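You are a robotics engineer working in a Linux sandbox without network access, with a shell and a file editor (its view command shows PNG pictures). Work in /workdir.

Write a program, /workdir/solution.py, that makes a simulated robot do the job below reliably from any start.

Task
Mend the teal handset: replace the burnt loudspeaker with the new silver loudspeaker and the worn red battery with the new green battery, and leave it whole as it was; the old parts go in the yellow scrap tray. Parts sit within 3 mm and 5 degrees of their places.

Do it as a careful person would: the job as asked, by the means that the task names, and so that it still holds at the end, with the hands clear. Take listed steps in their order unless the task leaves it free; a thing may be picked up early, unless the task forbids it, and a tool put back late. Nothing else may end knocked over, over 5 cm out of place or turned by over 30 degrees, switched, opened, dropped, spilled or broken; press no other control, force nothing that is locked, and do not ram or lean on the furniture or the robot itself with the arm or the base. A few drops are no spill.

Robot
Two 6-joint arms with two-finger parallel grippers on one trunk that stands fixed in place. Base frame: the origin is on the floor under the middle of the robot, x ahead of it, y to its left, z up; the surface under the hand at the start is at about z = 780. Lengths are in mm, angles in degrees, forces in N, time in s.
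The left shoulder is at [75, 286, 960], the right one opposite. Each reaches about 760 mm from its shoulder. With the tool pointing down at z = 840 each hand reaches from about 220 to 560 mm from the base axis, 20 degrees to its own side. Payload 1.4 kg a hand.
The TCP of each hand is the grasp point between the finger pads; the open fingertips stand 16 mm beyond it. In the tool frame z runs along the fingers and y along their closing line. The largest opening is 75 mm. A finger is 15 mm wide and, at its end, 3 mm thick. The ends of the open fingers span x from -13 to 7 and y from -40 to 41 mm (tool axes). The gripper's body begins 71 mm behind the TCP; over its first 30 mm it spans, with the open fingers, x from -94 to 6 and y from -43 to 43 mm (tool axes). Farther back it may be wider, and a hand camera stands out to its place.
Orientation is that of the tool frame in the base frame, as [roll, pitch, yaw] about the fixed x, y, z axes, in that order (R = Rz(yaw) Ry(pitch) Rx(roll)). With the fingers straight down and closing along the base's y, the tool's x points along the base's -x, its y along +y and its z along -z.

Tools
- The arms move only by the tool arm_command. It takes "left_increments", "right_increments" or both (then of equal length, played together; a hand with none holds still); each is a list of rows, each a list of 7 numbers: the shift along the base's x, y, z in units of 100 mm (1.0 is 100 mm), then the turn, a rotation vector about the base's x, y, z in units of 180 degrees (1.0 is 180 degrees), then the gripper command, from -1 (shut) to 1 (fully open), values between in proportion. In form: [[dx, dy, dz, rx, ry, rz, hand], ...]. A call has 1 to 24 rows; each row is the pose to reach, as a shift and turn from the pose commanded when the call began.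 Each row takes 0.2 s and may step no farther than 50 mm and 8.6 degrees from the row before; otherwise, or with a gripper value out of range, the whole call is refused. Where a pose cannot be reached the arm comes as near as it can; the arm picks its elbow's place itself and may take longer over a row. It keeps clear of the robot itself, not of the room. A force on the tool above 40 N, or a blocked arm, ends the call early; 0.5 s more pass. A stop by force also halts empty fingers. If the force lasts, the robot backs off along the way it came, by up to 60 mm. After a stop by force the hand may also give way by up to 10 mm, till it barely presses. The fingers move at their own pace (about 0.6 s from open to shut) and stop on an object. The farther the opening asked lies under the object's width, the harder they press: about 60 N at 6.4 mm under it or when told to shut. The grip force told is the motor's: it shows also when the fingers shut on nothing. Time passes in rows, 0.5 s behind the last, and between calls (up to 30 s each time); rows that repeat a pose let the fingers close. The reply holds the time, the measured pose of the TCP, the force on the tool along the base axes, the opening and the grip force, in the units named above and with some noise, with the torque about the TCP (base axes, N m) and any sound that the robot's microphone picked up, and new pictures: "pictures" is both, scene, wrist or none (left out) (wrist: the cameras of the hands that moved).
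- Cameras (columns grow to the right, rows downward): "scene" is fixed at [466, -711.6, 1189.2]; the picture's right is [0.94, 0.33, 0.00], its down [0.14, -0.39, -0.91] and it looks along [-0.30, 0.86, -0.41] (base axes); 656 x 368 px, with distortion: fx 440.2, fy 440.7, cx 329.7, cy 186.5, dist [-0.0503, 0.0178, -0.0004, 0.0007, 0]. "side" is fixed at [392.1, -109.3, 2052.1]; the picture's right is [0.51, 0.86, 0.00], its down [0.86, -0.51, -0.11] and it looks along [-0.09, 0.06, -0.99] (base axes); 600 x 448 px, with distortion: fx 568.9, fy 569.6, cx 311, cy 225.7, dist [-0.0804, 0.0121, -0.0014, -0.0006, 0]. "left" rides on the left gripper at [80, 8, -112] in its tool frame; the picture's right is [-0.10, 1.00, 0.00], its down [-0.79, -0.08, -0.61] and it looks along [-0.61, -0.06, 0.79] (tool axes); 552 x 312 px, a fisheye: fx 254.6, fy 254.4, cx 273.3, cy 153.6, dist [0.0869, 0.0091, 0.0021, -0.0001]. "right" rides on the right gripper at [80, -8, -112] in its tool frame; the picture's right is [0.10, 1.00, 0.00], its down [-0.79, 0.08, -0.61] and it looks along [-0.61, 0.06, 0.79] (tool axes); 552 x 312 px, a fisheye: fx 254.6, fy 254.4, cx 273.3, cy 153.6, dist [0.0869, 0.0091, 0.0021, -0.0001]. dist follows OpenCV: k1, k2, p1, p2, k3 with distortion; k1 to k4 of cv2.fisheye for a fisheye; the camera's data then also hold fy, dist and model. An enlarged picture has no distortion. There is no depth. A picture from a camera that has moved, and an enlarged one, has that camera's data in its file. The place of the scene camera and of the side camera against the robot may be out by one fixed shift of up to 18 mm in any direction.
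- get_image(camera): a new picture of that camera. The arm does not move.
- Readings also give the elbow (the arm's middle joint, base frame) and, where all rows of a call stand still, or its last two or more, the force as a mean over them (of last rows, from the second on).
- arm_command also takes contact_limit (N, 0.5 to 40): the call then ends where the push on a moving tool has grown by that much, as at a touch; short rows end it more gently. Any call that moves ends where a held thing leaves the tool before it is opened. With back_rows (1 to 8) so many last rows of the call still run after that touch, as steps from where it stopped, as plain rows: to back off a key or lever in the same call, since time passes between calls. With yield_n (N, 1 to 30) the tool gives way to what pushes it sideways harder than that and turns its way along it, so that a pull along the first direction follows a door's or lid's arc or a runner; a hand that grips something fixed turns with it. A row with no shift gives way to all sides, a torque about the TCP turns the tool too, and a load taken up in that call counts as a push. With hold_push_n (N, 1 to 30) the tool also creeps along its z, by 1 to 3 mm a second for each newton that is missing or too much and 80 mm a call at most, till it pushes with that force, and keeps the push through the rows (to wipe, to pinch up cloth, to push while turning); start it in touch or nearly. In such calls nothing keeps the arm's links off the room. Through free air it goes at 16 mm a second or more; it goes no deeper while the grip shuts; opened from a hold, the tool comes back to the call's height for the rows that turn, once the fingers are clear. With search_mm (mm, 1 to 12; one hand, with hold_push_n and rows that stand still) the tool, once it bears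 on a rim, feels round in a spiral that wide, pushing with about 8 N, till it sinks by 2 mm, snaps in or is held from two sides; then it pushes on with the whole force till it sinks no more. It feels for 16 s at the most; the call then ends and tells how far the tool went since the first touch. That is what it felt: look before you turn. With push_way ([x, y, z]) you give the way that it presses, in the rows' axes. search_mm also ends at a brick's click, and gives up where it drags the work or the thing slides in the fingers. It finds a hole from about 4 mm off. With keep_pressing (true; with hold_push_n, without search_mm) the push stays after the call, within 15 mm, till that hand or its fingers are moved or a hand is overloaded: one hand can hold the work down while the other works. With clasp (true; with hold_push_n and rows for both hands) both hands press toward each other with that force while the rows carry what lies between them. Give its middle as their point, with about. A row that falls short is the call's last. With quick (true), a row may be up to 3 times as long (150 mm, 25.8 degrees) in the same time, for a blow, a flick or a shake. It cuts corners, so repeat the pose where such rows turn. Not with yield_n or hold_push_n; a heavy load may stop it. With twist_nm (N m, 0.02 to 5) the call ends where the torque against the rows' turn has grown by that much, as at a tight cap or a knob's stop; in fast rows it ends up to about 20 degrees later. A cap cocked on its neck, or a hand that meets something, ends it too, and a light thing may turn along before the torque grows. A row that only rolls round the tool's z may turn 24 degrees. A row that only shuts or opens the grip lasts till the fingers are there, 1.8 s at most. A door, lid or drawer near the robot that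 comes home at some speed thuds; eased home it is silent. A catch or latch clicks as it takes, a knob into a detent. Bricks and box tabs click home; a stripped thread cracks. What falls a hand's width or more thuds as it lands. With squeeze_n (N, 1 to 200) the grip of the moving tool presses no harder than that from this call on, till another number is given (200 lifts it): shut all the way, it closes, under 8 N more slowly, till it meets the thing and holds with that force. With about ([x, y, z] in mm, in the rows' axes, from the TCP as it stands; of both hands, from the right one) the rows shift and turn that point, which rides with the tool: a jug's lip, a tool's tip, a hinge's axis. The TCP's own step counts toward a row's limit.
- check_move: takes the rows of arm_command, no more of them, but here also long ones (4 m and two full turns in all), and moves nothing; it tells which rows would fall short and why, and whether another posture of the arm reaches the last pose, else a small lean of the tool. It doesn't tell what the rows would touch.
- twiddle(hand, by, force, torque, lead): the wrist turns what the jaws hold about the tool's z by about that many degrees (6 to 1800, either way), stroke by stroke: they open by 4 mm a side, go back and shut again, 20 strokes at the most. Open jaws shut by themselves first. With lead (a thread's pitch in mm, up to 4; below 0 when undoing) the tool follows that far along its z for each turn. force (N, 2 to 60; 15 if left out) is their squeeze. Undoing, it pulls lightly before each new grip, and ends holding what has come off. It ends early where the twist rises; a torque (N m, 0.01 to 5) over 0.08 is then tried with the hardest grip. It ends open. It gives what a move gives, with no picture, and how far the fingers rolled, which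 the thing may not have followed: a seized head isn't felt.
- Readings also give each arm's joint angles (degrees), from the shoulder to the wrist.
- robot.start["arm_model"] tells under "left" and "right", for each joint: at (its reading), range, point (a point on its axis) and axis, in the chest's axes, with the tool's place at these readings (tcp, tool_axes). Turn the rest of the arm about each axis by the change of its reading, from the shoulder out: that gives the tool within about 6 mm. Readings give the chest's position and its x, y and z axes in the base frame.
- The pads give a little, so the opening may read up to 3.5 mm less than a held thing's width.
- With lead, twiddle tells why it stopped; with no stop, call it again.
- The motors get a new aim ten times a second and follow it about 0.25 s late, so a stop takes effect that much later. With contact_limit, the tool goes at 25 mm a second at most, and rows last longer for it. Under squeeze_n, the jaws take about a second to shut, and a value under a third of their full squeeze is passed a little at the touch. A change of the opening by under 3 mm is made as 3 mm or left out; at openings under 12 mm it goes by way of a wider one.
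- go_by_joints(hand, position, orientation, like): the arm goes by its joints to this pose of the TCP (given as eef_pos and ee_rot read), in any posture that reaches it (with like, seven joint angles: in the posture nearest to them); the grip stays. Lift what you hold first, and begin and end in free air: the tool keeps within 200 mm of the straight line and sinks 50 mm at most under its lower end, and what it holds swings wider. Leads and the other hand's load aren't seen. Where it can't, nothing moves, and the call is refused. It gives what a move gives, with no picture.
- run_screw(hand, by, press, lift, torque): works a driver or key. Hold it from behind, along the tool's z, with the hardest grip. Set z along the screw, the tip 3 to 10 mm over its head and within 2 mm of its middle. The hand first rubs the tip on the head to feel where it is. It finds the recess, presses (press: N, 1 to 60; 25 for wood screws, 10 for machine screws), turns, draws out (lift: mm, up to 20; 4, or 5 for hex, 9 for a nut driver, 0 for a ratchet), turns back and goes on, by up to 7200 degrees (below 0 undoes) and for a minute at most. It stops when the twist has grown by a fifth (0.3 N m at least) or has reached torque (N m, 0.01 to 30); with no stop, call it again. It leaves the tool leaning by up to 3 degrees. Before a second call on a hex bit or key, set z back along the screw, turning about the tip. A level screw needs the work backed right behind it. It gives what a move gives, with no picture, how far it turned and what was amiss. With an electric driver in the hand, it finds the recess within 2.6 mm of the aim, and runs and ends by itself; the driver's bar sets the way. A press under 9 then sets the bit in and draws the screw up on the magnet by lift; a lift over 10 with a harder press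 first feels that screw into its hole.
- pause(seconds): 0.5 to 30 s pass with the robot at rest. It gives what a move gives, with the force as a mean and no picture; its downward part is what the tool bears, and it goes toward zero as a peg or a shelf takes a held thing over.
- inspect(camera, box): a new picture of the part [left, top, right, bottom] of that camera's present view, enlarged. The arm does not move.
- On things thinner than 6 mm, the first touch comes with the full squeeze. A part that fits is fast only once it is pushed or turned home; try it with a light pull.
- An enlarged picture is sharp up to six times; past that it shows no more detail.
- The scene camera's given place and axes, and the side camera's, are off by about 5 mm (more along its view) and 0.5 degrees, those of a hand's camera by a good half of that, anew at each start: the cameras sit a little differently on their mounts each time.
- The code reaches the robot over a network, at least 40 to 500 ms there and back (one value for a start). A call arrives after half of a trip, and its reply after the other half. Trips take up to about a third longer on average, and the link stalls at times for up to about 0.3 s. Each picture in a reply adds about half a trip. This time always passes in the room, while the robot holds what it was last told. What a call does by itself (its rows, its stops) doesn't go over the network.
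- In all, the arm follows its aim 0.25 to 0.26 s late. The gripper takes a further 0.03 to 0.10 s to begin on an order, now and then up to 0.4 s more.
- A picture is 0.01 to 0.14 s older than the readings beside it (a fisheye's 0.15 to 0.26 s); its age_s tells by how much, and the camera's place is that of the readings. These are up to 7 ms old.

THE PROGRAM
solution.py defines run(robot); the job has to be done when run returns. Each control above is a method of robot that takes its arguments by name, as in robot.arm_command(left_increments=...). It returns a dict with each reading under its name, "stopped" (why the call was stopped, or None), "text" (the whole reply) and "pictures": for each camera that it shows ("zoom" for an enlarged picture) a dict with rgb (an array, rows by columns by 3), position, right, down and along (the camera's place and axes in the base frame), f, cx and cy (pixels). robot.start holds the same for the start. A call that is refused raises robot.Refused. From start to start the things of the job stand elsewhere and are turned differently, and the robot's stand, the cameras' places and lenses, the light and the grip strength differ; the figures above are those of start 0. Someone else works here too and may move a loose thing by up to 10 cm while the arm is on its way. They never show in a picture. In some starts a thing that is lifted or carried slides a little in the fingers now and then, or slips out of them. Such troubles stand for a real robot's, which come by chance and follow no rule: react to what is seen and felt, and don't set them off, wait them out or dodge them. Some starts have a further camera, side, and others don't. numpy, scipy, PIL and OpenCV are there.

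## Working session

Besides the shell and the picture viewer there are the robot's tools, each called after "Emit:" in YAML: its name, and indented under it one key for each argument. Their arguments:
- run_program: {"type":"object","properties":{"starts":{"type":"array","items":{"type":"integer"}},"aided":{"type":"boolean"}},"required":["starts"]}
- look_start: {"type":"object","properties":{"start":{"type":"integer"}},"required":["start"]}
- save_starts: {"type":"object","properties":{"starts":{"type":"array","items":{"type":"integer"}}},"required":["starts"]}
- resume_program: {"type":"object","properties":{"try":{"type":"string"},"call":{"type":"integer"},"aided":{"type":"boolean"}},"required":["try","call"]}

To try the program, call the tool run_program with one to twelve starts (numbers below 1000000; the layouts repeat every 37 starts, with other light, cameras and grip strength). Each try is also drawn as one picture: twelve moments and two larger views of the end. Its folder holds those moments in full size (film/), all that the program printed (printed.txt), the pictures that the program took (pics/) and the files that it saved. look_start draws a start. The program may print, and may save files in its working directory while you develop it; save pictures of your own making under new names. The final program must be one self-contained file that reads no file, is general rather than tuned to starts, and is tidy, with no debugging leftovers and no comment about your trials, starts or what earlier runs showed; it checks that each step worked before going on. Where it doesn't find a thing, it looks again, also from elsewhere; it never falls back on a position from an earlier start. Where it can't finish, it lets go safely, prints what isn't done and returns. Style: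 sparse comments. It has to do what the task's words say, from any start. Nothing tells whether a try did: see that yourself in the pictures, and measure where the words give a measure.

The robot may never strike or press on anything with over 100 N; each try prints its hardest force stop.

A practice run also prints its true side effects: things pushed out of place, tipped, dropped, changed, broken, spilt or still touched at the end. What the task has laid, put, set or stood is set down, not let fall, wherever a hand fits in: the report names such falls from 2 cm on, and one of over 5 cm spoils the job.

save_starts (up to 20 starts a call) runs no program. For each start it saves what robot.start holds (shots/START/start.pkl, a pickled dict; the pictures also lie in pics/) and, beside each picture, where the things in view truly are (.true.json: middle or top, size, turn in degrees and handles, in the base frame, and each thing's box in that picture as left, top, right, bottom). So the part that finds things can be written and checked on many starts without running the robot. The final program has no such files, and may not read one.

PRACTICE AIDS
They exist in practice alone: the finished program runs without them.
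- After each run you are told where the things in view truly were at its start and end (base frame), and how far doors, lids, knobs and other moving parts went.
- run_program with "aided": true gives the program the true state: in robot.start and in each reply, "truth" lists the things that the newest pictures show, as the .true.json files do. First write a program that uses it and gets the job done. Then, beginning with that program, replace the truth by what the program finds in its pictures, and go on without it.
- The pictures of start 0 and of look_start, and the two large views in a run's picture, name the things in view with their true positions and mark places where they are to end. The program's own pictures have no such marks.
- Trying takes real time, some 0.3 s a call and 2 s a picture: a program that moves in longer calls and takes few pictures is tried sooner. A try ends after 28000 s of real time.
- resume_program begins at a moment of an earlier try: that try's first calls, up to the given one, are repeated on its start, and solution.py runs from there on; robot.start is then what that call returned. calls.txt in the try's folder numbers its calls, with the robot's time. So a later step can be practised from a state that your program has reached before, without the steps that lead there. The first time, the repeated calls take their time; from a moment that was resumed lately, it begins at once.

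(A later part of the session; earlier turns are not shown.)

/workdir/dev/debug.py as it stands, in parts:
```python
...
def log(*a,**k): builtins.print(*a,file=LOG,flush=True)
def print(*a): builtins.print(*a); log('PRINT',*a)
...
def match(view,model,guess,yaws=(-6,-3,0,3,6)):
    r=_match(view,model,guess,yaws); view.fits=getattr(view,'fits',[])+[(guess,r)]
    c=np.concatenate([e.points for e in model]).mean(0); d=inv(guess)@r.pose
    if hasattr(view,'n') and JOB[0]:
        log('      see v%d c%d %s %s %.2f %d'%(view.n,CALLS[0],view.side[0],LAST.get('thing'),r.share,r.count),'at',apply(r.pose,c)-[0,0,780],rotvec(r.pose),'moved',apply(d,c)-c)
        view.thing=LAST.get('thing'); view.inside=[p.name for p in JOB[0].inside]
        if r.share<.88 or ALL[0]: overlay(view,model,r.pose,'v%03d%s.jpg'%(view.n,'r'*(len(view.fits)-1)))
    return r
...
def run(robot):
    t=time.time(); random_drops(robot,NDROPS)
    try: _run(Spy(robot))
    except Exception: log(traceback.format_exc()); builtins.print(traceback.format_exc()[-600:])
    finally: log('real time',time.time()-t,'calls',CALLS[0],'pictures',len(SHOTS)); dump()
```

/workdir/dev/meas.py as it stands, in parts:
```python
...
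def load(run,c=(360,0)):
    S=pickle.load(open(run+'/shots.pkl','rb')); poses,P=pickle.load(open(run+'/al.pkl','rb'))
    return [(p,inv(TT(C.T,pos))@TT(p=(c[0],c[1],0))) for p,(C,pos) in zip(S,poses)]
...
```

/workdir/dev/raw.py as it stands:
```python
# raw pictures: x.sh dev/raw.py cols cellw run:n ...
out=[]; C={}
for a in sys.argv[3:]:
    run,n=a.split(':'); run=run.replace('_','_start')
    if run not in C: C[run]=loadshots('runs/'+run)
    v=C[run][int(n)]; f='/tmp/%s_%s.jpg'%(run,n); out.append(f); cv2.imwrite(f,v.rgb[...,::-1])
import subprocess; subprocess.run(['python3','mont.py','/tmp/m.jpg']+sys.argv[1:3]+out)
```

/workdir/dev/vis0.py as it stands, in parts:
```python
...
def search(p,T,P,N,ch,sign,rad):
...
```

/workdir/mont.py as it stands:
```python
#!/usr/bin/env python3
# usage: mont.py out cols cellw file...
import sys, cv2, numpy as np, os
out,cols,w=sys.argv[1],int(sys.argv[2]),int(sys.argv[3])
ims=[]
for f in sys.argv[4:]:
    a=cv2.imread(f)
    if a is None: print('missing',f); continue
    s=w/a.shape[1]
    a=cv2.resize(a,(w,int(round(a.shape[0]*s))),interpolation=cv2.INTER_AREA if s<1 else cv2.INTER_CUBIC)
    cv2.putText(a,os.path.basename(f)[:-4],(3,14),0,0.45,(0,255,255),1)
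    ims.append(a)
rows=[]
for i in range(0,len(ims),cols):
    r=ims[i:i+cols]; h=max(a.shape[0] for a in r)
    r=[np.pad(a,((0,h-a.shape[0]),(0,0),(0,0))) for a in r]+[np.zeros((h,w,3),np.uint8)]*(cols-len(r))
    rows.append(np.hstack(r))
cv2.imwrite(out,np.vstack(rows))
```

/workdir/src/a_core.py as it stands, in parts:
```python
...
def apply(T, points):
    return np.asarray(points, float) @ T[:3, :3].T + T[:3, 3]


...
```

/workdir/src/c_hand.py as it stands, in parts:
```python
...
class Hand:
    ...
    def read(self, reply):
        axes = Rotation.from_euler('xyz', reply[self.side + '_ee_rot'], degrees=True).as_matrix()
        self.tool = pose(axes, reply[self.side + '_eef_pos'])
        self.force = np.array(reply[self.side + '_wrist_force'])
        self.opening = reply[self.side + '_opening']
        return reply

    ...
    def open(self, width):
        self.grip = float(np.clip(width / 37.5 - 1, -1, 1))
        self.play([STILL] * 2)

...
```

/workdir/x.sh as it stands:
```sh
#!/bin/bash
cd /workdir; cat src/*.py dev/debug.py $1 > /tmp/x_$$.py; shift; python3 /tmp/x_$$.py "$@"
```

Emit:
run_program:
  starts: [56,57,58,59,60,74,75,76]

```text
start 56: the program ran to its end; ended at 542 s after 574 calls; force stops 0; side effects: none; picture: runs/051_start56/film.png
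truly, at the start (base frame, mm): silver loudspeaker middle [343.0, -127.0, 797.0], turned -59.0 degrees; green battery middle [373.0, -177.0, 797.0], turned -59.0 degrees; teal handset middle [410.0, 50.0, 797.0], turned -90.0 degrees; inner frame middle [410.0, 50.0, 805.0], turned -90.0 degrees; teal cover middle [410.0, 50.0, 809.0], turned -90.0 degrees; yellow scrap tray top [405.0, 240.0, 784.0], turned -90.0 degrees; steel phone holder middle [410.0, 50.0, 789.0], turned -90.0 degrees; yellow scrap tray middle [405.0, 240.0, 790.0], turned -90.0 degrees; speaker board middle [525.0, 50.0, 781.0], turned -90.0 degrees; soldering iron middle [565.0, 176.0, 811.0], turned 0.0 degrees; iron rest middle [565.0, 185.0, 800.0], turned -90.0 degrees; spares block middle [356.0, -161.0, 787.0], turned -59.0 degrees; brass wool middle [675.0, 150.0, 794.0]; brass wool pot middle [675.0, 150.0, 795.0], turned -90.0 degrees
truly, at the end (base frame, mm): silver loudspeaker middle [410.0, 92.0, 800.0], turned -89.0 degrees; green battery middle [410.0, 40.0, 806.0], turned -90.0 degrees; teal handset middle [410.0, 49.0, 797.0], turned -90.0 degrees; inner frame middle [410.0, 49.0, 805.0], turned -90.0 degrees; teal cover middle [410.0, 49.0, 809.0], turned -90.0 degrees; burnt loudspeaker middle [405.0, 281.0, 787.0], turned -92.0 degrees; worn red battery middle [404.0, 227.0, 787.0], turned -90.0 degrees; yellow scrap tray top [405.0, 240.0, 784.0], turned -90.0 degrees; yellow scrap tray middle [405.0, 240.0, 790.0], turned -90.0 degrees; iron cord middle [552.0, 448.0, 786.0]; spares block middle [356.0, -161.0, 787.0], turned -59.0 degrees; SIM adapter middle [632.0, 473.0, 781.0], turned 4.0 degrees; station heat knob middle [649.0, 464.0, 807.0], turned to -120.0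 degrees (shut -120.0, open 120.0); plastic card middle [666.0, 506.0, 780.0], turned -178.0 degrees; soldering iron middle [565.0, 176.0, 811.0], turned 0.0 degrees
truly, parts that move: station heat knob turns from -120 (shut) to 120 (open) degrees: -120 at the start, -120 to -120 on the way, -120 at the end
Trouble: the grip on the burnt loudspeaker was not right.
The handset is mended and the old parts are in the scrap tray.

start 57: the program ran to its end; ended at 835 s after 576 calls; force stops 0; side effects: none; picture: runs/051_start57/film.png
truly, at the start (base frame, mm): silver loudspeaker middle [370.0, -158.0, 797.0], turned -69.0 degrees; green battery middle [391.0, -212.0, 797.0], turned -69.0 degrees; teal handset middle [460.0, 0.0, 797.0], turned -90.0 degrees; inner frame middle [460.0, 0.0, 805.0], turned -90.0 degrees; teal cover middle [460.0, 0.0, 809.0], turned -90.0 degrees; yellow scrap tray top [455.0, 190.0, 784.0], turned -90.0 degrees; spares block middle [377.0, -193.0, 787.0], turned -69.0 degrees; steel phone holder middle [460.0, 0.0, 789.0], turned -90.0 degrees; yellow scrap tray middle [455.0, 190.0, 790.0], turned -90.0 degrees; speaker board middle [575.0, 0.0, 781.0], turned -90.0 degrees; soldering iron middle [615.0, 126.0, 811.0], turned 0.0 degrees; iron rest middle [615.0, 135.0, 800.0], turned -90.0 degrees
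truly, at the end (base frame, mm): silver loudspeaker middle [458.0, 44.0, 800.0], turned -88.0 degrees; green battery middle [458.0, -8.0, 806.0], turned -90.0 degrees; teal handset middle [458.0, 1.0, 797.0], turned -90.0 degrees; inner frame middle [458.0, 1.0, 805.0], turned -90.0 degrees; teal cover middle [458.0, 1.0, 809.0], turned -90.0 degrees; burnt loudspeaker middle [452.0, 229.0, 787.0], turned -88.0 degrees; worn red battery middle [453.0, 178.0, 787.0], turned -90.0 degrees; yellow scrap tray top [455.0, 190.0, 784.0], turned -90.0 degrees; spares block middle [377.0, -193.0, 787.0], turned -69.0 degrees; iron cord middle [602.0, 398.0, 786.0]; yellow scrap tray middle [455.0, 190.0, 790.0], turned -90.0 degrees
truly, parts that move: station heat knob turns from -120 (shut) to 120 (open) degrees: -120 at the start, -120 to -120 on the way, -120 at the end; top drawer slides from 0 (shut) to 273 (open) mm: 0 at the start, 0 to 0 on the way, 0 at the end
The handset is mended and the old parts are in the scrap tray.

start 58: the program ran to its end; ended at 728 s after 577 calls; force stops 0; side effects: none; picture: runs/051_start58/film.png
truly, at the start (base frame, mm): silver loudspeaker middle [520.0, -181.0, 797.0], turned -62.0 degrees; green battery middle [547.0, -232.0, 797.0], turned -62.0 degrees; teal handset middle [460.0, 0.0, 797.0], turned -90.0 degrees; inner frame middle [460.0, 0.0, 805.0], turned -90.0 degrees; teal cover middle [460.0, 0.0, 809.0], turned -90.0 degrees; yellow scrap tray top [455.0, 190.0, 784.0], turned -90.0 degrees; yellow scrap tray middle [455.0, 190.0, 790.0], turned -90.0 degrees; steel phone holder middle [460.0, 0.0, 789.0], turned -90.0 degrees; speaker board middle [575.0, 0.0, 781.0], turned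 -90.0 degrees; soldering iron middle [615.0, 126.0, 811.0], turned 0.0 degrees; iron rest middle [615.0, 135.0, 800.0], turned -90.0 degrees; spares block middle [531.0, -216.0, 787.0], turned -62.0 degrees
truly, at the end (base frame, mm): silver loudspeaker middle [458.0, 43.0, 800.0], turned -78.0 degrees; green battery middle [457.0, -9.0, 806.0], turned -90.0 degrees; teal handset middle [458.0, 0.0, 797.0], turned -90.0 degrees; inner frame middle [458.0, 0.0, 805.0], turned -90.0 degrees; teal cover middle [458.0, 0.0, 809.0], turned -90.0 degrees; burnt loudspeaker middle [455.0, 233.0, 787.0], turned -90.0 degrees; worn red battery middle [455.0, 176.0, 787.0], turned -90.0 degrees; yellow scrap tray top [455.0, 190.0, 784.0], turned -90.0 degrees; yellow scrap tray middle [455.0, 190.0, 790.0], turned -90.0 degrees; iron cord middle [602.0, 398.0, 786.0]; spares block middle [531.0, -216.0, 787.0], turned -62.0 degrees
truly, parts that move: station heat knob turns from -120 (shut) to 120 (open) degrees: -120 at the start, -120 to -120 on the way, -120 at the end; top drawer slides from 0 (shut) to 273 (open) mm: 0 at the start, 0 to 0 on the way, 0 at the end
The handset is mended and the old parts are in the scrap tray.

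start 59: the program ran to its end; ended at 568 s after 546 calls; force stops 0; side effects: none; picture: runs/051_start59/film.png
truly, at the start (base frame, mm): silver loudspeaker middle [461.0, -280.0, 797.0], turned -69.0 degrees; green battery middle [482.0, -334.0, 797.0], turned -69.0 degrees; teal handset middle [410.0, -100.0, 797.0], turned -90.0 degrees; inner frame middle [410.0, -100.0, 805.0], turned -90.0 degrees; teal cover middle [410.0, -100.0, 809.0], turned -90.0 degrees; yellow scrap tray top [405.0, 90.0, 784.0], turned -90.0 degrees; yellow scrap tray middle [405.0, 90.0, 790.0], turned -90.0 degrees; spares block middle [469.0, -316.0, 787.0], turned -69.0 degrees; steel phone holder middle [410.0, -100.0, 789.0], turned -90.0 degrees; soldering iron middle [565.0, 26.0, 811.0], turned 0.0 degrees; speaker board middle [525.0, -100.0, 781.0], turned -90.0 degrees; iron rest middle [565.0, 35.0, 800.0], turned -90.0 degrees; iron cord middle [552.0, 298.0, 786.0]
truly, at the end (base frame, mm): silver loudspeaker middle [409.0, -57.0, 800.0], turned -91.0 degrees; green battery middle [410.0, -108.0, 806.0], turned -90.0 degrees; teal handset middle [409.0, -99.0, 797.0], turned -90.0 degrees; inner frame middle [409.0, -99.0, 805.0], turned -90.0 degrees; teal cover middle [409.0, -99.0, 809.0], turned -90.0 degrees; burnt loudspeaker middle [405.0, 135.0, 787.0], turned -90.0 degrees; worn red battery middle [404.0, 75.0, 787.0], turned -90.0 degrees; yellow scrap tray top [405.0, 90.0, 784.0], turned -90.0 degrees; spares block middle [469.0, -316.0, 787.0], turned -69.0 degrees; iron cord middle [552.0, 298.0, 786.0]; steel phone holder middle [409.0, -99.0, 789.0], turned -90.0 degrees; SIM adapter middle [632.0, 323.0, 781.0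], turned 4.0 degrees; yellow scrap tray middle [405.0, 90.0, 790.0], turned -90.0 degrees
The handset is mended and the old parts are in the scrap tray.

start 60: the program ran to its end; ended at 553 s after 560 calls; force stops 0; side effects: none; picture: runs/051_start60/film.png
truly, at the start (base frame, mm): silver loudspeaker middle [409.0, -57.0, 797.0], turned -87.0 degrees; green battery middle [412.0, -115.0, 797.0], turned -87.0 degrees; teal handset middle [460.0, 100.0, 797.0], turned -90.0 degrees; inner frame middle [460.0, 100.0, 805.0], turned -90.0 degrees; teal cover middle [460.0, 100.0, 809.0], turned -90.0 degrees; yellow scrap tray top [455.0, 290.0, 784.0], turned -90.0 degrees; yellow scrap tray middle [455.0, 290.0, 790.0], turned -90.0 degrees; steel phone holder middle [460.0, 100.0, 789.0], turned -90.0 degrees; soldering iron middle [615.0, 226.0, 811.0], turned 0.0 degrees; speaker board middle [575.0, 100.0, 781.0], turned -90.0 degrees; iron rest middle [615.0, 235.0, 800.0], turned -90.0 degrees; spares block middle [405.0, -94.0, 787.0], turned -87.0 degrees; brass wool middle [725.0, 200.0, 794.0]; brass wool pot middle [725.0, 200.0, 795.0], turned -90.0 degrees; iron cord middle [602.0, 498.0, 786.0]
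truly, at the end (base frame, mm): silver loudspeaker middle [459.0, 141.0, 800.0], turned -90.0 degrees; green battery middle [459.0, 90.0, 806.0], turned -90.0 degrees; teal handset middle [459.0, 99.0, 797.0], turned -90.0 degrees; inner frame middle [459.0, 99.0, 805.0], turned -90.0 degrees; teal cover middle [459.0, 99.0, 809.0], turned -90.0 degrees; burnt loudspeaker middle [456.0, 334.0, 787.0], turned -88.0 degrees; worn red battery middle [457.0, 278.0, 787.0], turned -90.0 degrees; yellow scrap tray top [455.0, 290.0, 784.0], turned -90.0 degrees; yellow scrap tray middle [455.0, 290.0, 790.0], turned -90.0 degrees; iron cord middle [602.0, 498.0, 786.0]
truly, parts that move: station heat knob turns from -120 (shut) to 120 (open) degrees: -120 at the start, -120 to -120 on the way, -120 at the end; top drawer slides from 0 (shut) to 273 (open) mm: 0 at the start, 0 to 0 on the way, 0 at the end
The handset is mended and the old parts are in the scrap tray.

start 74: the program ran to its end; ended at 640 s after 516 calls; force stops 0; side effects: none; picture: runs/051_start74/film.png
truly, at the start (base frame, mm): silver loudspeaker middle [360.0, -188.0, 797.0], turned -60.0 degrees; green battery middle [389.0, -238.0, 797.0], turned -60.0 degrees; teal handset middle [360.0, 0.0, 797.0], turned -90.0 degrees; inner frame middle [360.0, 0.0, 805.0], turned -90.0 degrees; teal cover middle [360.0, 0.0, 809.0], turned -90.0 degrees; yellow scrap tray top [355.0, 190.0, 784.0], turned -90.0 degrees; spares block middle [373.0, -222.0, 787.0], turned -60.0 degrees; steel phone holder middle [360.0, 0.0, 789.0], turned -90.0 degrees; yellow scrap tray middle [355.0, 190.0, 790.0], turned -90.0 degrees; speaker board middle [475.0, 0.0, 781.0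], turned -90.0 degrees; soldering iron middle [515.0, 126.0, 811.0], turned 0.0 degrees; iron rest middle [515.0, 135.0, 800.0], turned -90.0 degrees; brass wool middle [625.0, 100.0, 794.0]; brass wool pot middle [625.0, 100.0, 795.0], turned -90.0 degrees; yellow cloth middle [661.0, -234.0, 783.0], its own corners [[580.0, -162.0, 787.0], [590.0, -309.0, 783.0], [737.0, -304.0, 784.0], [724.0, -161.0, 783.0]], 100% lying open; spare battery middle [672.0, -75.0, 782.0], turned 94.0 degrees
truly, at the end (base frame, mm): silver loudspeaker middle [360.0, 41.0, 800.0], turned -90.0 degrees; green battery middle [359.0, -10.0, 806.0], turned -90.0 degrees; teal handset middle [360.0, -1.0, 797.0], turned -90.0 degrees; inner frame middle [360.0, -1.0, 805.0], turned -90.0 degrees; teal cover middle [360.0, -1.0, 809.0], turned -90.0 degrees; burnt loudspeaker middle [355.0, 231.0, 787.0], turned -90.0 degrees; worn red battery middle [355.0, 184.0, 787.0], turned -90.0 degrees; yellow scrap tray top [355.0, 190.0, 784.0], turned -90.0 degrees; iron cord middle [502.0, 398.0, 786.0]; spares block middle [373.0, -222.0, 787.0], turned -60.0 degrees; yellow scrap tray middle [355.0, 190.0, 790.0], turned -90.0 degrees; SIM adapter middle [582.0, 423.0, 781.0], turned 4.0 degrees; station heat knob middle [599.0, 414.0, 807.0], turned to -120.0 degrees (shut -120.0, open 120.0); plastic card middle [616.0, 456.0, 780.0], turned -178.0 degrees; sticker film middle [628.0, 504.0, 781.0], turned -166.0 degrees; SIM adapter middle [646.0, 546.0, 780.0], turned -147.0 degrees
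truly, parts that move: station heat knob turns from -120 (shut) to 120 (open) degrees: -120 at the start, -120 to -120 on the way, -120 at the end
The handset is mended and the old parts are in the scrap tray.

start 75: the program ran to its end; ended at 583 s after 602 calls; force stops 0; side effects: none; picture: runs/051_start75/film.png
truly, at the start (base frame, mm): silver loudspeaker middle [569.0, -84.0, 797.0], turned -102.0 degrees; green battery middle [557.0, -141.0, 797.0], turned -102.0 degrees; teal handset middle [510.0, 100.0, 797.0], turned -90.0 degrees; inner frame middle [510.0, 100.0, 805.0], turned -90.0 degrees; teal cover middle [510.0, 100.0, 809.0], turned -90.0 degrees; yellow scrap tray top [505.0, 290.0, 784.0], turned -90.0 degrees; steel phone holder middle [510.0, 100.0, 789.0], turned -90.0 degrees; yellow scrap tray middle [505.0, 290.0, 790.0], turned -90.0 degrees; spares block middle [555.0, -118.0, 787.0], turned -102.0 degrees; speaker board middle [625.0, 100.0, 781.0], turned -90.0 degrees; soldering iron middle [665.0, 226.0, 811.0], turned 0.0 degrees; iron rest middle [665.0, 235.0, 800.0], turned -90.0 degrees
truly, at the end (base frame, mm): silver loudspeaker middle [509.0, 142.0, 800.0], turned -91.0 degrees; green battery middle [509.0, 90.0, 806.0], turned -90.0 degrees; teal handset middle [510.0, 100.0, 797.0], turned -90.0 degrees; inner frame middle [510.0, 100.0, 805.0], turned -90.0 degrees; teal cover middle [510.0, 100.0, 809.0], turned -90.0 degrees; burnt loudspeaker middle [506.0, 331.0, 787.0], turned -93.0 degrees; worn red battery middle [505.0, 278.0, 787.0], turned -91.0 degrees; yellow scrap tray top [505.0, 290.0, 784.0], turned -90.0 degrees; yellow scrap tray middle [505.0, 290.0, 790.0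], turned -90.0 degrees; iron cord middle [652.0, 498.0, 786.0]
truly, parts that move: station heat knob turns from -120 (shut) to 120 (open) degrees: -120 at the start, -120 to -120 on the way, -120 at the end; top drawer slides from 0 (shut) to 273 (open) mm: 0 at the start, 0 to 0 on the way, 0 at the end
The handset is mended and the old parts are in the scrap tray.

start 76: the program ran to its end; ended at 722 s after 623 calls; force stops 0; side effects: none; picture: runs/051_start76/film.png
truly, at the start (base frame, mm): silver loudspeaker middle [507.0, -185.0, 797.0], turned -70.0 degrees; green battery middle [527.0, -239.0, 797.0], turned -70.0 degrees; teal handset middle [460.0, 0.0, 797.0], turned -90.0 degrees; inner frame middle [460.0, 0.0, 805.0], turned -90.0 degrees; teal cover middle [460.0, 0.0, 809.0], turned -90.0 degrees; yellow scrap tray top [455.0, 190.0, 784.0], turned -90.0 degrees; yellow scrap tray middle [455.0, 190.0, 790.0], turned -90.0 degrees; steel phone holder middle [460.0, 0.0, 789.0], turned -90.0 degrees; soldering iron middle [615.0, 126.0, 811.0], turned 0.0 degrees; speaker board middle [575.0, 0.0, 781.0], turned -90.0 degrees; iron rest middle [615.0, 135.0, 800.0], turned -90.0 degrees; spares block middle [513.0, -220.0, 787.0], turned -70.0 degrees; iron cord middle [602.0, 398.0, 786.0]
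truly, at the end (base frame, mm): silver loudspeaker middle [456.0, 42.0, 800.0], turned -89.0 degrees; green battery middle [456.0, -9.0, 806.0], turned -90.0 degrees; teal handset middle [456.0, 0.0, 797.0], turned -90.0 degrees; inner frame middle [456.0, 0.0, 805.0], turned -90.0 degrees; teal cover middle [456.0, 0.0, 809.0], turned -90.0 degrees; burnt loudspeaker middle [455.0, 234.0, 787.0], turned -90.0 degrees; worn red battery middle [455.0, 182.0, 787.0], turned -90.0 degrees; yellow scrap tray top [455.0, 190.0, 784.0], turned -90.0 degrees; yellow scrap tray middle [455.0, 190.0, 790.0], turned -90.0 degrees; iron cord middle [602.0, 398.0, 786.0]; spares block middle [513.0, -220.0, 787.0], turned -70.0 degrees
truly, parts that move: station heat knob turns from -120 (shut) to 120 (open) degrees: -120 at the start, -120 to -120 on the way, -120 at the end
The handset is mended and the old parts are in the scrap tray.
```

```bash
cd /workdir && cat > dev/pin.py <<'EOF'
import glob,re
out=[]
for f in sorted(sum([glob.glob('runs/%s/log.txt'%a) for a in sys.argv[1:]],[])):
    L=open(f).read().split('\n'); run=f.split('/')[1]; S=pickle.load(open('runs/%s/shots.pkl'%run,'rb')); part=None; res=[]; closed=0
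    for l in L:
        m=re.match(r'  \* take c\d+ (\w+) .*?(left|right) lean (\d+)',l)
        if m: part=m if m[1]=='silver' else None; closed=0
        k=re.search(r' n(\d+) \[(.*?)\] -> \[(.*?)\] F \[(.*?)\] op ([\d.]+)',l)
        if k and part and k[1]=='3' and not any(float(x) for x in k[2].split()): closed+=1; op=k[5]
        s=re.search(r'see v(\d+) c\d+ \w silver',l)
        if s and part and closed and float(S[int(s[1])]['opening'])<20:
            d=S[int(s[1])]; P=d['fits'][0][1][0]; t=apply(inv(d['pose'])@P,(0,42,20.5)); res.append('%s%s v%s x%.1f y%.1f z%.1f op%s n%d'%(part[2][0],part[3],s[1],*t,op,closed)); part=None
    log(run[:11],' | '.join(res))
EOF
./x.sh dev/pin.py '049_*' '05*'; grep -B12 "PRINT Trouble" runs/051_start56/log.txt | cut -c1-130
```

```text
049_start49 r0 v45 x0.2 y-0.0 z-2.0 op18.8 n1 | l0 v52 x0.9 y-0.3 z1.0 op18.7 n1
049_start51 r0 v46 x-1.0 y-0.1 z-1.3 op18.7 n1 | l0 v54 x0.7 y-0.1 z1.6 op18.7 n1
049_start52 r6 v51 x1.9 y0.4 z-1.4 op18.8 n1
049_start53 r0 v50 x-0.7 y0.4 z-1.4 op18.7 n1
049_start54 r0 v49 x0.5 y-0.2 z0.3 op18.5 n1
049_start55 l2 v49 x0.8 y0.6 z-1.4 op18.6 n1
050_start52 r6 v51 x3.3 y-0.3 z3.1 op18.5 n1
051_start56 r0 v51 x-0.4 y-0.2 z-2.3 op19.1 n1 | l0 v61 x-0.0 y-0.1 z0.3 op18.8 n1
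051_start57 r0 v52 x-0.1 y0.2 z-2.6 op18.8 n1 | l6 v61 x2.9 y-0.2 z3.1 op18.5 n1
051_start58 r0 v50 x-0.3 y0.2 z-3.1 op18.9 n1 | l0 v67 x0.3 y0.2 z1.6 op18.6 n3
051_start59 r0 v52 x-0.4 y0.6 z-0.2 op18.8 n1
051_start60 r0 v45 x-0.2 y0.2 z-0.7 op18.7 n1 | l0 v52 x-0.2 y-0.3 z1.1 op18.7 n1
051_start74 r0 v48 x-0.3 y-0.4 z2.0 op18.7 n1
051_start75 r20 v51 x3.2 y0.1 z-0.3 op18.9 n1 | l0 v59 x0.7 y-0.4 z0.5 op18.5 n1
051_start76 r0 v54 x1.3 y-0.3 z-0.8 op18.8 n1 | l0 v64 x-0.0 y-0.1 z-0.2 op18.7 n1
        c196 l t206 n3 [0. 0. 0.] -> [412.9  89.1  34.2] F [-2.5  1.6  0.1] op 23.4 q81/56
        c197 l t208 n2 [0. 0. 0.] -> [413.2  88.7  34.2] F [ 2.1 -1.9  3.2] op 33.4 q81/56
        c198 l t209 n3 [0. 0. 1.] -> [413.1  88.7  34.2] F [ 1.7 -1.6  3.2] op 33.4 q81/56
        c199 l t210 n3 [0. 0. 0.] -> [413.3  89.4  34.3] F [ 2.5 -2.9  1.6] op 23.4 q81/56
        c200 l t211 n2 [0. 0. 0.] -> [412.9  88.8  34.2] F [ 1.  -0.8  2.1] op 33.4 q81/56
        c201 l t212 n3 [0. 0. 1.] -> [412.9  88.6  34.4] F [-1.1  0.8 -0.5] op 33.4 q81/56
        c202 l t214 n3 [0. 0. 0.] -> [413.2  89.   34.6] F [-0.5 -0.3  0.7] op 23.4 q81/56
        c203 l t215 n2 [0. 0. 0.] -> [412.9  88.5  34.5] F [0.  0.4 0.8] op 33.4 q81/56
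        c204 l t216 n3 [0. 0. 1.] -> [413.  89.  35.] F [ 0.2 -0.5 -0.3] op 33.4 q81/56
        c205 l t218 n3 [0. 0. 0.] -> [413.4  88.8  35. ] F [-0.8  0.5  0.4] op 23.4 q81/56
        c206 l t219 n2 [0. 0. 0.] -> [412.8  89.2  35.1] F [ 1.  -1.6 -0.7] op 33.4 q81/56
        c207 l t220 n3 [0. 0. 1.] -> [412.9  87.7  36.3] F [-0.2  0.2 -0.1] op 33.4 q80/56
PRINT Trouble: the grip on the burnt loudspeaker was not right.
```

```bash
cd /workdir && cat > dev/lift.py <<'EOF'
# how far the part is seen from where it was expected after the lift
import glob,re,collections
R=collections.defaultdict(list)
for f in sorted(sum([glob.glob('runs/%s/log.txt'%a) for a in sys.argv[1:]],[])):
    L=open(f).read().split('\n'); run=f.split('/')[1]; part=None; closed=0
    for l in L:
        m=re.match(r'  \* take c\d+ (\w+) .*?(left|right) lean (\d+)',l)
        if m: part=m; closed=0; op=99
        k=re.search(r' n(\d+) \[(.*?)\] -> \[(.*?)\] F \[(.*?)\] op ([\d.]+)',l)
        if k and part:
            row=np.array(k[2].split(),float)
            if k[1]=='3' and not row.any(): closed=1
            elif closed and k[1]=='2' and not row.any(): closed=0
            elif closed and row[2]>15: closed=2
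        s=re.search(r'see v(\d+) c\d+ \w (\w+) ([\d.]+) \d+ at \[(.*?)\] \[(.*?)\] moved \[(.*?)\]',l)
        if s and part and closed==2 and s[2].startswith(part[1]):
            R[part[1]].append((float(s[6].split()[2]),run[1:3]+'_'+run[9:]+':'+s[1]+part[2][0]+part[3])); part=None
for k,v in R.items():
    z=np.array([a for a,_ in v]); log(k,len(z),'mean %.2f sd %.2f'%(z.mean(),z.std()),'low',sorted(v)[:5],'high',sorted(v)[-2:])
EOF
./x.sh dev/lift.py '04[3489]_*' '05*'; n=$(grep -n "SOUNDED" runs/051_start57/log.txt | head -1 | cut -d: -f1); sed -n "$((n-6)),$((n+30))p" runs/051_start57/log.txt | cut -c1-150
```

```text
cover 44 mean 0.18 sd 0.30 low [(-0.39, '43_16:115l6'), (-0.39, '48_50:141r0'), (-0.38, '44_38:128l4'), (-0.3, '43_13:13r0'), (-0.28, '50_52:17r0')] high [(0.67, '49_54:119l0'), (0.79, '43_13:201r0')]
red 34 mean 0.05 sd 0.30 low [(-0.5, '51_60:19l0'), (-0.48, '44_21:27l10'), (-0.45, '49_52:22l20'), (-0.37, '43_17:18l0'), (-0.32, '44_38:22l10')] high [(0.61, '48_48:23l0'), (0.72, '48_50:22r0')]
inner 64 mean 0.18 sd 0.36 low [(-0.32, '44_21:37l6'), (-0.32, '48_48:33l0'), (-0.31, '43_22:35r0'), (-0.3, '51_60:78l0'), (-0.27, '43_7:77l0')] high [(0.97, '49_52:119r12'), (1.9, '48_50:100r10')]
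burnt 35 mean 0.45 sd 0.76 low [(-0.79, '50_52:38l10'), (-0.7, '51_57:40l6'), (-0.52, '49_49:35l0'), (-0.39, '51_76:42l0'), (-0.34, '51_59:38l8')] high [(1.8, '44_23:37l0'), (3.3, '44_20:39l8')]
silver 53 mean 0.11 sd 0.69 low [(-1.29, '51_57:61l6'), (-1.02, '50_52:51r6'), (-0.8, '49_51:46r0'), (-0.69, '43_7:45r0'), (-0.62, '43_17:46r0')] high [(1.97, '44_39:54l0'), (2.09, '44_21:52r0')]
green 38 mean 0.25 sd 0.41 low [(-0.37, '44_20:116r6'), (-0.36, '44_37:152r0'), (-0.3, '48_50:123r0'), (-0.15, '44_18:101l18'), (-0.15, '51_59:106r0')] high [(1.29, '50_52:103r0'), (1.35, '44_38:104r16')]
        c291 l t446 n3 [ 0.   0.  -2.5] -> [364.7 -38.2  19.5] F [ 0.8 -2.5  4.4] op 33.2 q56/66
        c292 l t448 n3 [ 0.   0.  -2.5] -> [364.5 -38.2  19. ] F [-1.3  0.6  7. ] op 33.2 q56/66
        c293 l t449 n3 [ 0.   0.  -2.5] -> [364.6 -38.1  18.7] F [-2.4  2.8  9.3] op 33.2 q56/66
        c294 pause [364.6 -38.1  18.7]
      see v57 c295 l silver_loudspeaker 0.89 50 at [350.95 -48.75   4.68] [-0.   -0.2  -0.77] moved [-0.22 -0.19 -2.69]
        c296 l t453 n4 [-0.  -0.  12.5] -> [364.8 -38.1  22.6] F [ 0.3 -1.8 -0.6] op 33.2 q55/67
    SOUNDED silver loudspeaker left 2.32
        c297 l t454 n1 [-1.  -0.9 -2. ] -> [363.8 -38.8  21.2] F [ 4.5 -5.6 -1.2] op 33.2 q58/64
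        c298 pause [363.7 -38.6  20.8]
      see v58 c299 l silver_loudspeaker 0.82 46 at [350.72 -49.01   6.58] [ 0.1  -0.31 -0.77] moved [-0.23 -0.26  1.91]
        c300 l t458 n1 [-0.2 -0.7  1.7] -> [364.2 -40.3  23.2] F [-1.   0.7  0.6] op 33.2 q58/64
        c301 pause [364.2 -40.3  23.3]
      see v59 c302 l silver_loudspeaker 0.80 45 at [350.01 -49.66   6.17] [-0.28  0.1  -0.78] moved [-0.7  -0.67 -0.41]
        c303 l t462 n1 [-1.  -0.1 -0.8] -> [363.2 -40.5  23. ] F [-0.9  2.3  0.8] op 33.2 q57/65
        c304 pause [363.3 -40.5  23.1]
      see v60 c305 l silver_loudspeaker 0.82 46 at [350.6  -48.98   6.56] [ 0.05 -0.03 -0.78] moved [0.58 0.69 0.39]
        c306 l t466 n3 [0. 0. 0.] -> [362.9 -40.7  23. ] F [ 2.5 -2.7  0.7] op 18.5 q57/65
        c307 l t468 n5 [-0.1 -0.6 42.8] -> [362.5 -41.5  64.9] F [-0.4 -0.2 -0.5] op 18.5 q51/73
        c308 pause [362.6 -41.6  65.1]
      see v61 c309 l silver_loudspeaker 1.00 56 at [349.42 -50.68  47.34] [-0.51 -0.21 -0.88] moved [-0.83 -0.82 -1.29]
  * carry_over c309 left handset 
        c310 l t472 n7 [100.5  92.3   1.6] -> [461.9  50.4  68.9] F [ 2.6 -0.8  2. ] op 18.5 q38/81
        c311 pause [461.1  51.2  67.8]
        c312 pause [461.   51.3  67.7]
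      see v62 c313 l silver_loudspeaker 1.00 56 at [447.96  42.22  49.88] [ 0.41  0.87 -0.4 ] moved [ 0.26 -0.21  0.18]
      see v63 c314 l handset 0.92 262 at [451.65   0.35  18.57] [ 0.39  0.05 -0.7 ] moved [ 2.23 -0.35  1.25]
  * insert c314 left silver loudspeaker
  * gauge c314 left silver loudspeaker
        c315 l t479 n4 [ -1.9  -0.1 -13.9] -> [460.5  52.3  52.5] F [-2.5  2.8 -1.5] op 18.5 q45/75
        c316 pause [460.5  52.2  52.6]
      see v64 c317 l silver_loudspeaker 0.98 55 at [447.46  42.85  34.95] [ 0.04  0.22 -0.78] moved [-0.09 -0.17  0.03]
      see v65 c318 l handset 0.87 205 at [450.03   0.64  17.9 ] [ 0.38  0.13 -0.72] moved [-1.63  0.26 -0.67]
    misfit silver loudspeaker [-3.15  0.52 11.14 -0.34  0.08 -0.06] F [-2.4  2.2 -0.4] held [ 0.07 39.8  23.71]
        c319 l t484 n2 [-1.5  0.1 -5.5] -> [459.5  51.   49.5] F [ 3.9 -1.9  0.5] op 18.5 q46/74
        c320 pause [459.4  51.2  49.2]
      see v66 c321 l silver_loudspeaker 0.98 55 at [446.01  42.07  31.72] [-0.08  0.27 -0.88] moved [-0.36  0.26  0.14]
      see v67 c322 l handset 0.86 201 at [449.21   0.67  17.56] [ 0.42  0.16 -0.72] moved [-0.82  0.02 -0.35]
```

```bash
cd /workdir && python3 mont.py /tmp/m.jpg 3 420 runs/051_start57/v058.jpg runs/051_start57/v060.jpg runs/051_start57/v067.jpg; cp /tmp/m.jpg /tmp/m1.jpg; ./x.sh dev/raw.py 3 420 051_57:61 050_52:51 051_58:67 051_58:50 051_58:56 051_58:60; python3 -c "
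import cv2,numpy as np
a=cv2.imread('/tmp/m1.jpg');b=cv2.imread('/tmp/m.jpg');cv2.imwrite('/tmp/m.jpg',np.vstack([a,b]))"
```

```text
(no output)
```

View /tmp/m.jpg

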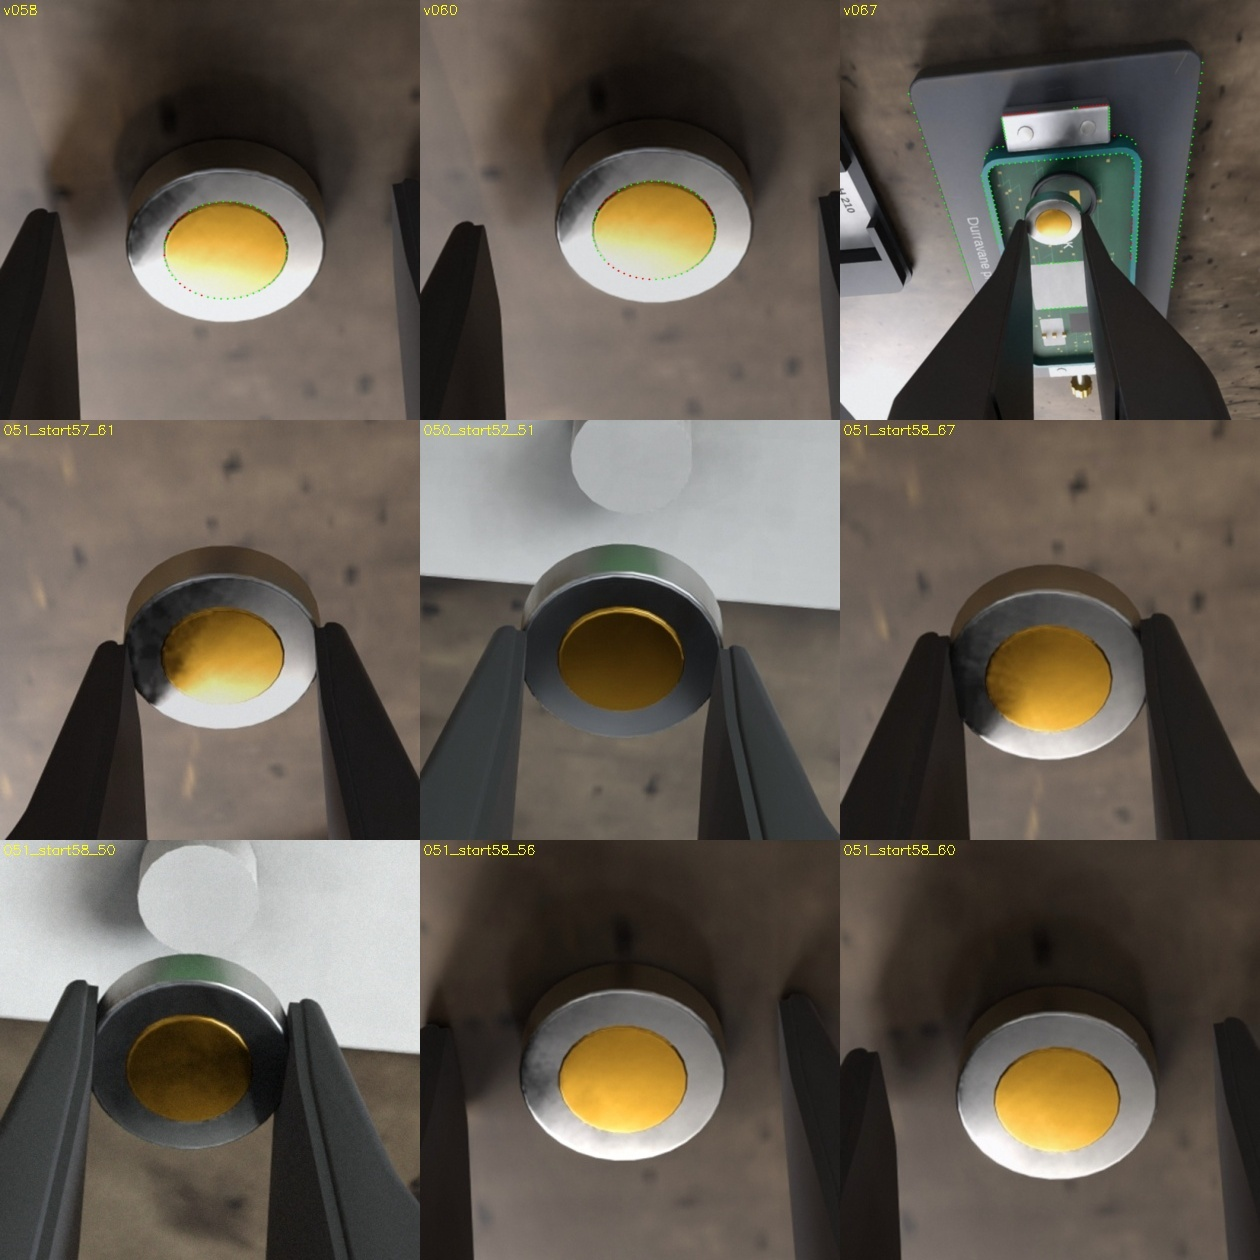

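```bash
cd /workdir && cat > /tmp/s.py <<'EOF'
import sys,glob,re,collections
R=collections.defaultdict(dict)
for f in sorted(sum([glob.glob('runs/%s/log.txt'%a) for a in sys.argv[1:]],[])):
    run=f.split('/')[1]; run=run[:3]+'_'+run[9:]
    for l in open(f):
        s=re.search(r'see v(\d+) c\d+ (\w) (\w+) ([\d.]+) (\d+) at',l)
        if s:
            k=(run,int(s[1])); R[s[3]][k]=max(R[s[3]].get(k,(0,0)),(float(s[4]),int(s[5])))
for n,v in R.items():
    low=sorted((x,k) for k,x in v.items() if x[0]<.86); byrun=collections.OrderedDict()
    for x,k in low: byrun.setdefault(k[0],[]).append((x[0],k[1]))
    print(n,len(v),'<.86:',len(low),' '.join('%s:%d(%.2f x%d)'%(r,a[0][1],a[0][0],len(a)) for r,a in list(byrun.items())[:14]))
EOF
python3 /tmp/s.py '04[3489]_*' '05*'
```

```text
handset 1950 <.86: 89 051_76:0(0.42 x7) 043_7:0(0.44 x22) 044_21:0(0.49 x1) 043_22:0(0.56 x2) 049_54:107(0.74 x4) 051_56:122(0.74 x7) 044_19:122(0.74 x6) 044_37:156(0.77 x5) 043_17:97(0.79 x2) 048_50:129(0.80 x1) 044_39:112(0.80 x3) 051_58:126(0.80 x3) 051_59:129(0.81 x1) 049_49:115(0.81 x1)
green_battery 548 <.86: 4 044_21:5(0.15 x3) 043_22:5(0.43 x1)
scrap_tray 237 <.86: 32 049_55:9(0.07 x3) 050_52:9(0.10 x2) 049_52:9(0.18 x2) 043_22:11(0.38 x3) 051_76:11(0.45 x2) 044_38:7(0.46 x2) 044_21:15(0.46 x3) 051_58:11(0.46 x2) 048_48:7(0.54 x1) 044_23:7(0.65 x1) 043_13:47(0.78 x5) 051_57:42(0.79 x3) 044_39:24(0.82 x1) 051_60:147(0.84 x1)
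holder 46 <.86: 0 
cover 464 <.86: 0 
red_battery 136 <.86: 0 
inner_frame 526 <.86: 44 044_20:82(0.11 x5) 043_22:210(0.12 x2) 044_19:79(0.14 x2) 044_39:77(0.15 x3) 051_57:34(0.82 x7) 043_16:79(0.83 x7) 044_21:95(0.83 x3) 051_58:100(0.83 x7) 051_76:37(0.83 x7) 048_50:37(0.85 x1)
burnt_loudspeaker 146 <.86: 2 048_50:48(0.00 x2)
silver_loudspeaker 892 <.86: 4 051_57:59(0.80 x4)
```

```bash
cd /workdir && python3 mont.py /tmp/m.jpg 3 426 runs/049_start54/v107.jpg runs/051_start56/v122.jpg runs/044_start19/v122.jpg runs/044_start37/v156.jpg runs/051_start57/v034.jpg runs/051_start57/v042.jpg; grep "see v.*handset 0\.[78]" runs/051_start56/log.txt | cut -c1-120 | head -12;  grep "see v.*handset 0\.[4-8][0-9]" runs/043_start7/log.txt | awk '{print $2,$6}' | tr '\n' ' '
```

```text
      see v114 c459 r handset 0.84 196 at [410.78  48.61  19.94] [-0.04 -0.37  0.53] moved [-1.09 -0.19  0.91]
      see v116 c463 r handset 0.79 209 at [410.64  49.42  19.63] [-0.04  0.11  0.47] moved [-0.14  0.8  -0.31]
      see v118 c467 r handset 0.75 192 at [410.61  49.4   19.5 ] [-0.12  0.15  0.47] moved [-0.03 -0.01 -0.13]
      see v120 c471 r handset 0.75 194 at [411.14  49.    19.61] [-0.11  0.14  0.39] moved [ 0.52 -0.4   0.11]
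      see v122 c476 r handset 0.74 189 at [412.26  47.82  20.13] [-0.11  0.16  0.24] moved [ 1.11 -1.19  0.52]
      see v124 c480 r handset 0.75 190 at [412.21  47.79  20.07] [-0.09  0.16  0.25] moved [-0.05 -0.02 -0.06]
      see v126 c484 r handset 0.82 178 at [412.02  47.82  19.8 ] [-0.11  0.2   0.26] moved [-0.19  0.03 -0.27]
v0 0.44 v105 0.72 v107 0.78 v109 0.73 v111 0.79 v113 0.80 v115 0.81 v117 0.80 v119 0.81 v121 0.74 v123 0.80 v125 0.75 v127 0.78 v129 0.79 v131 0.83 v133 0.82 v135 0.77 v137 0.80 v139 0.74 v141 0.76 v143 0.75 v145 0.79 
```

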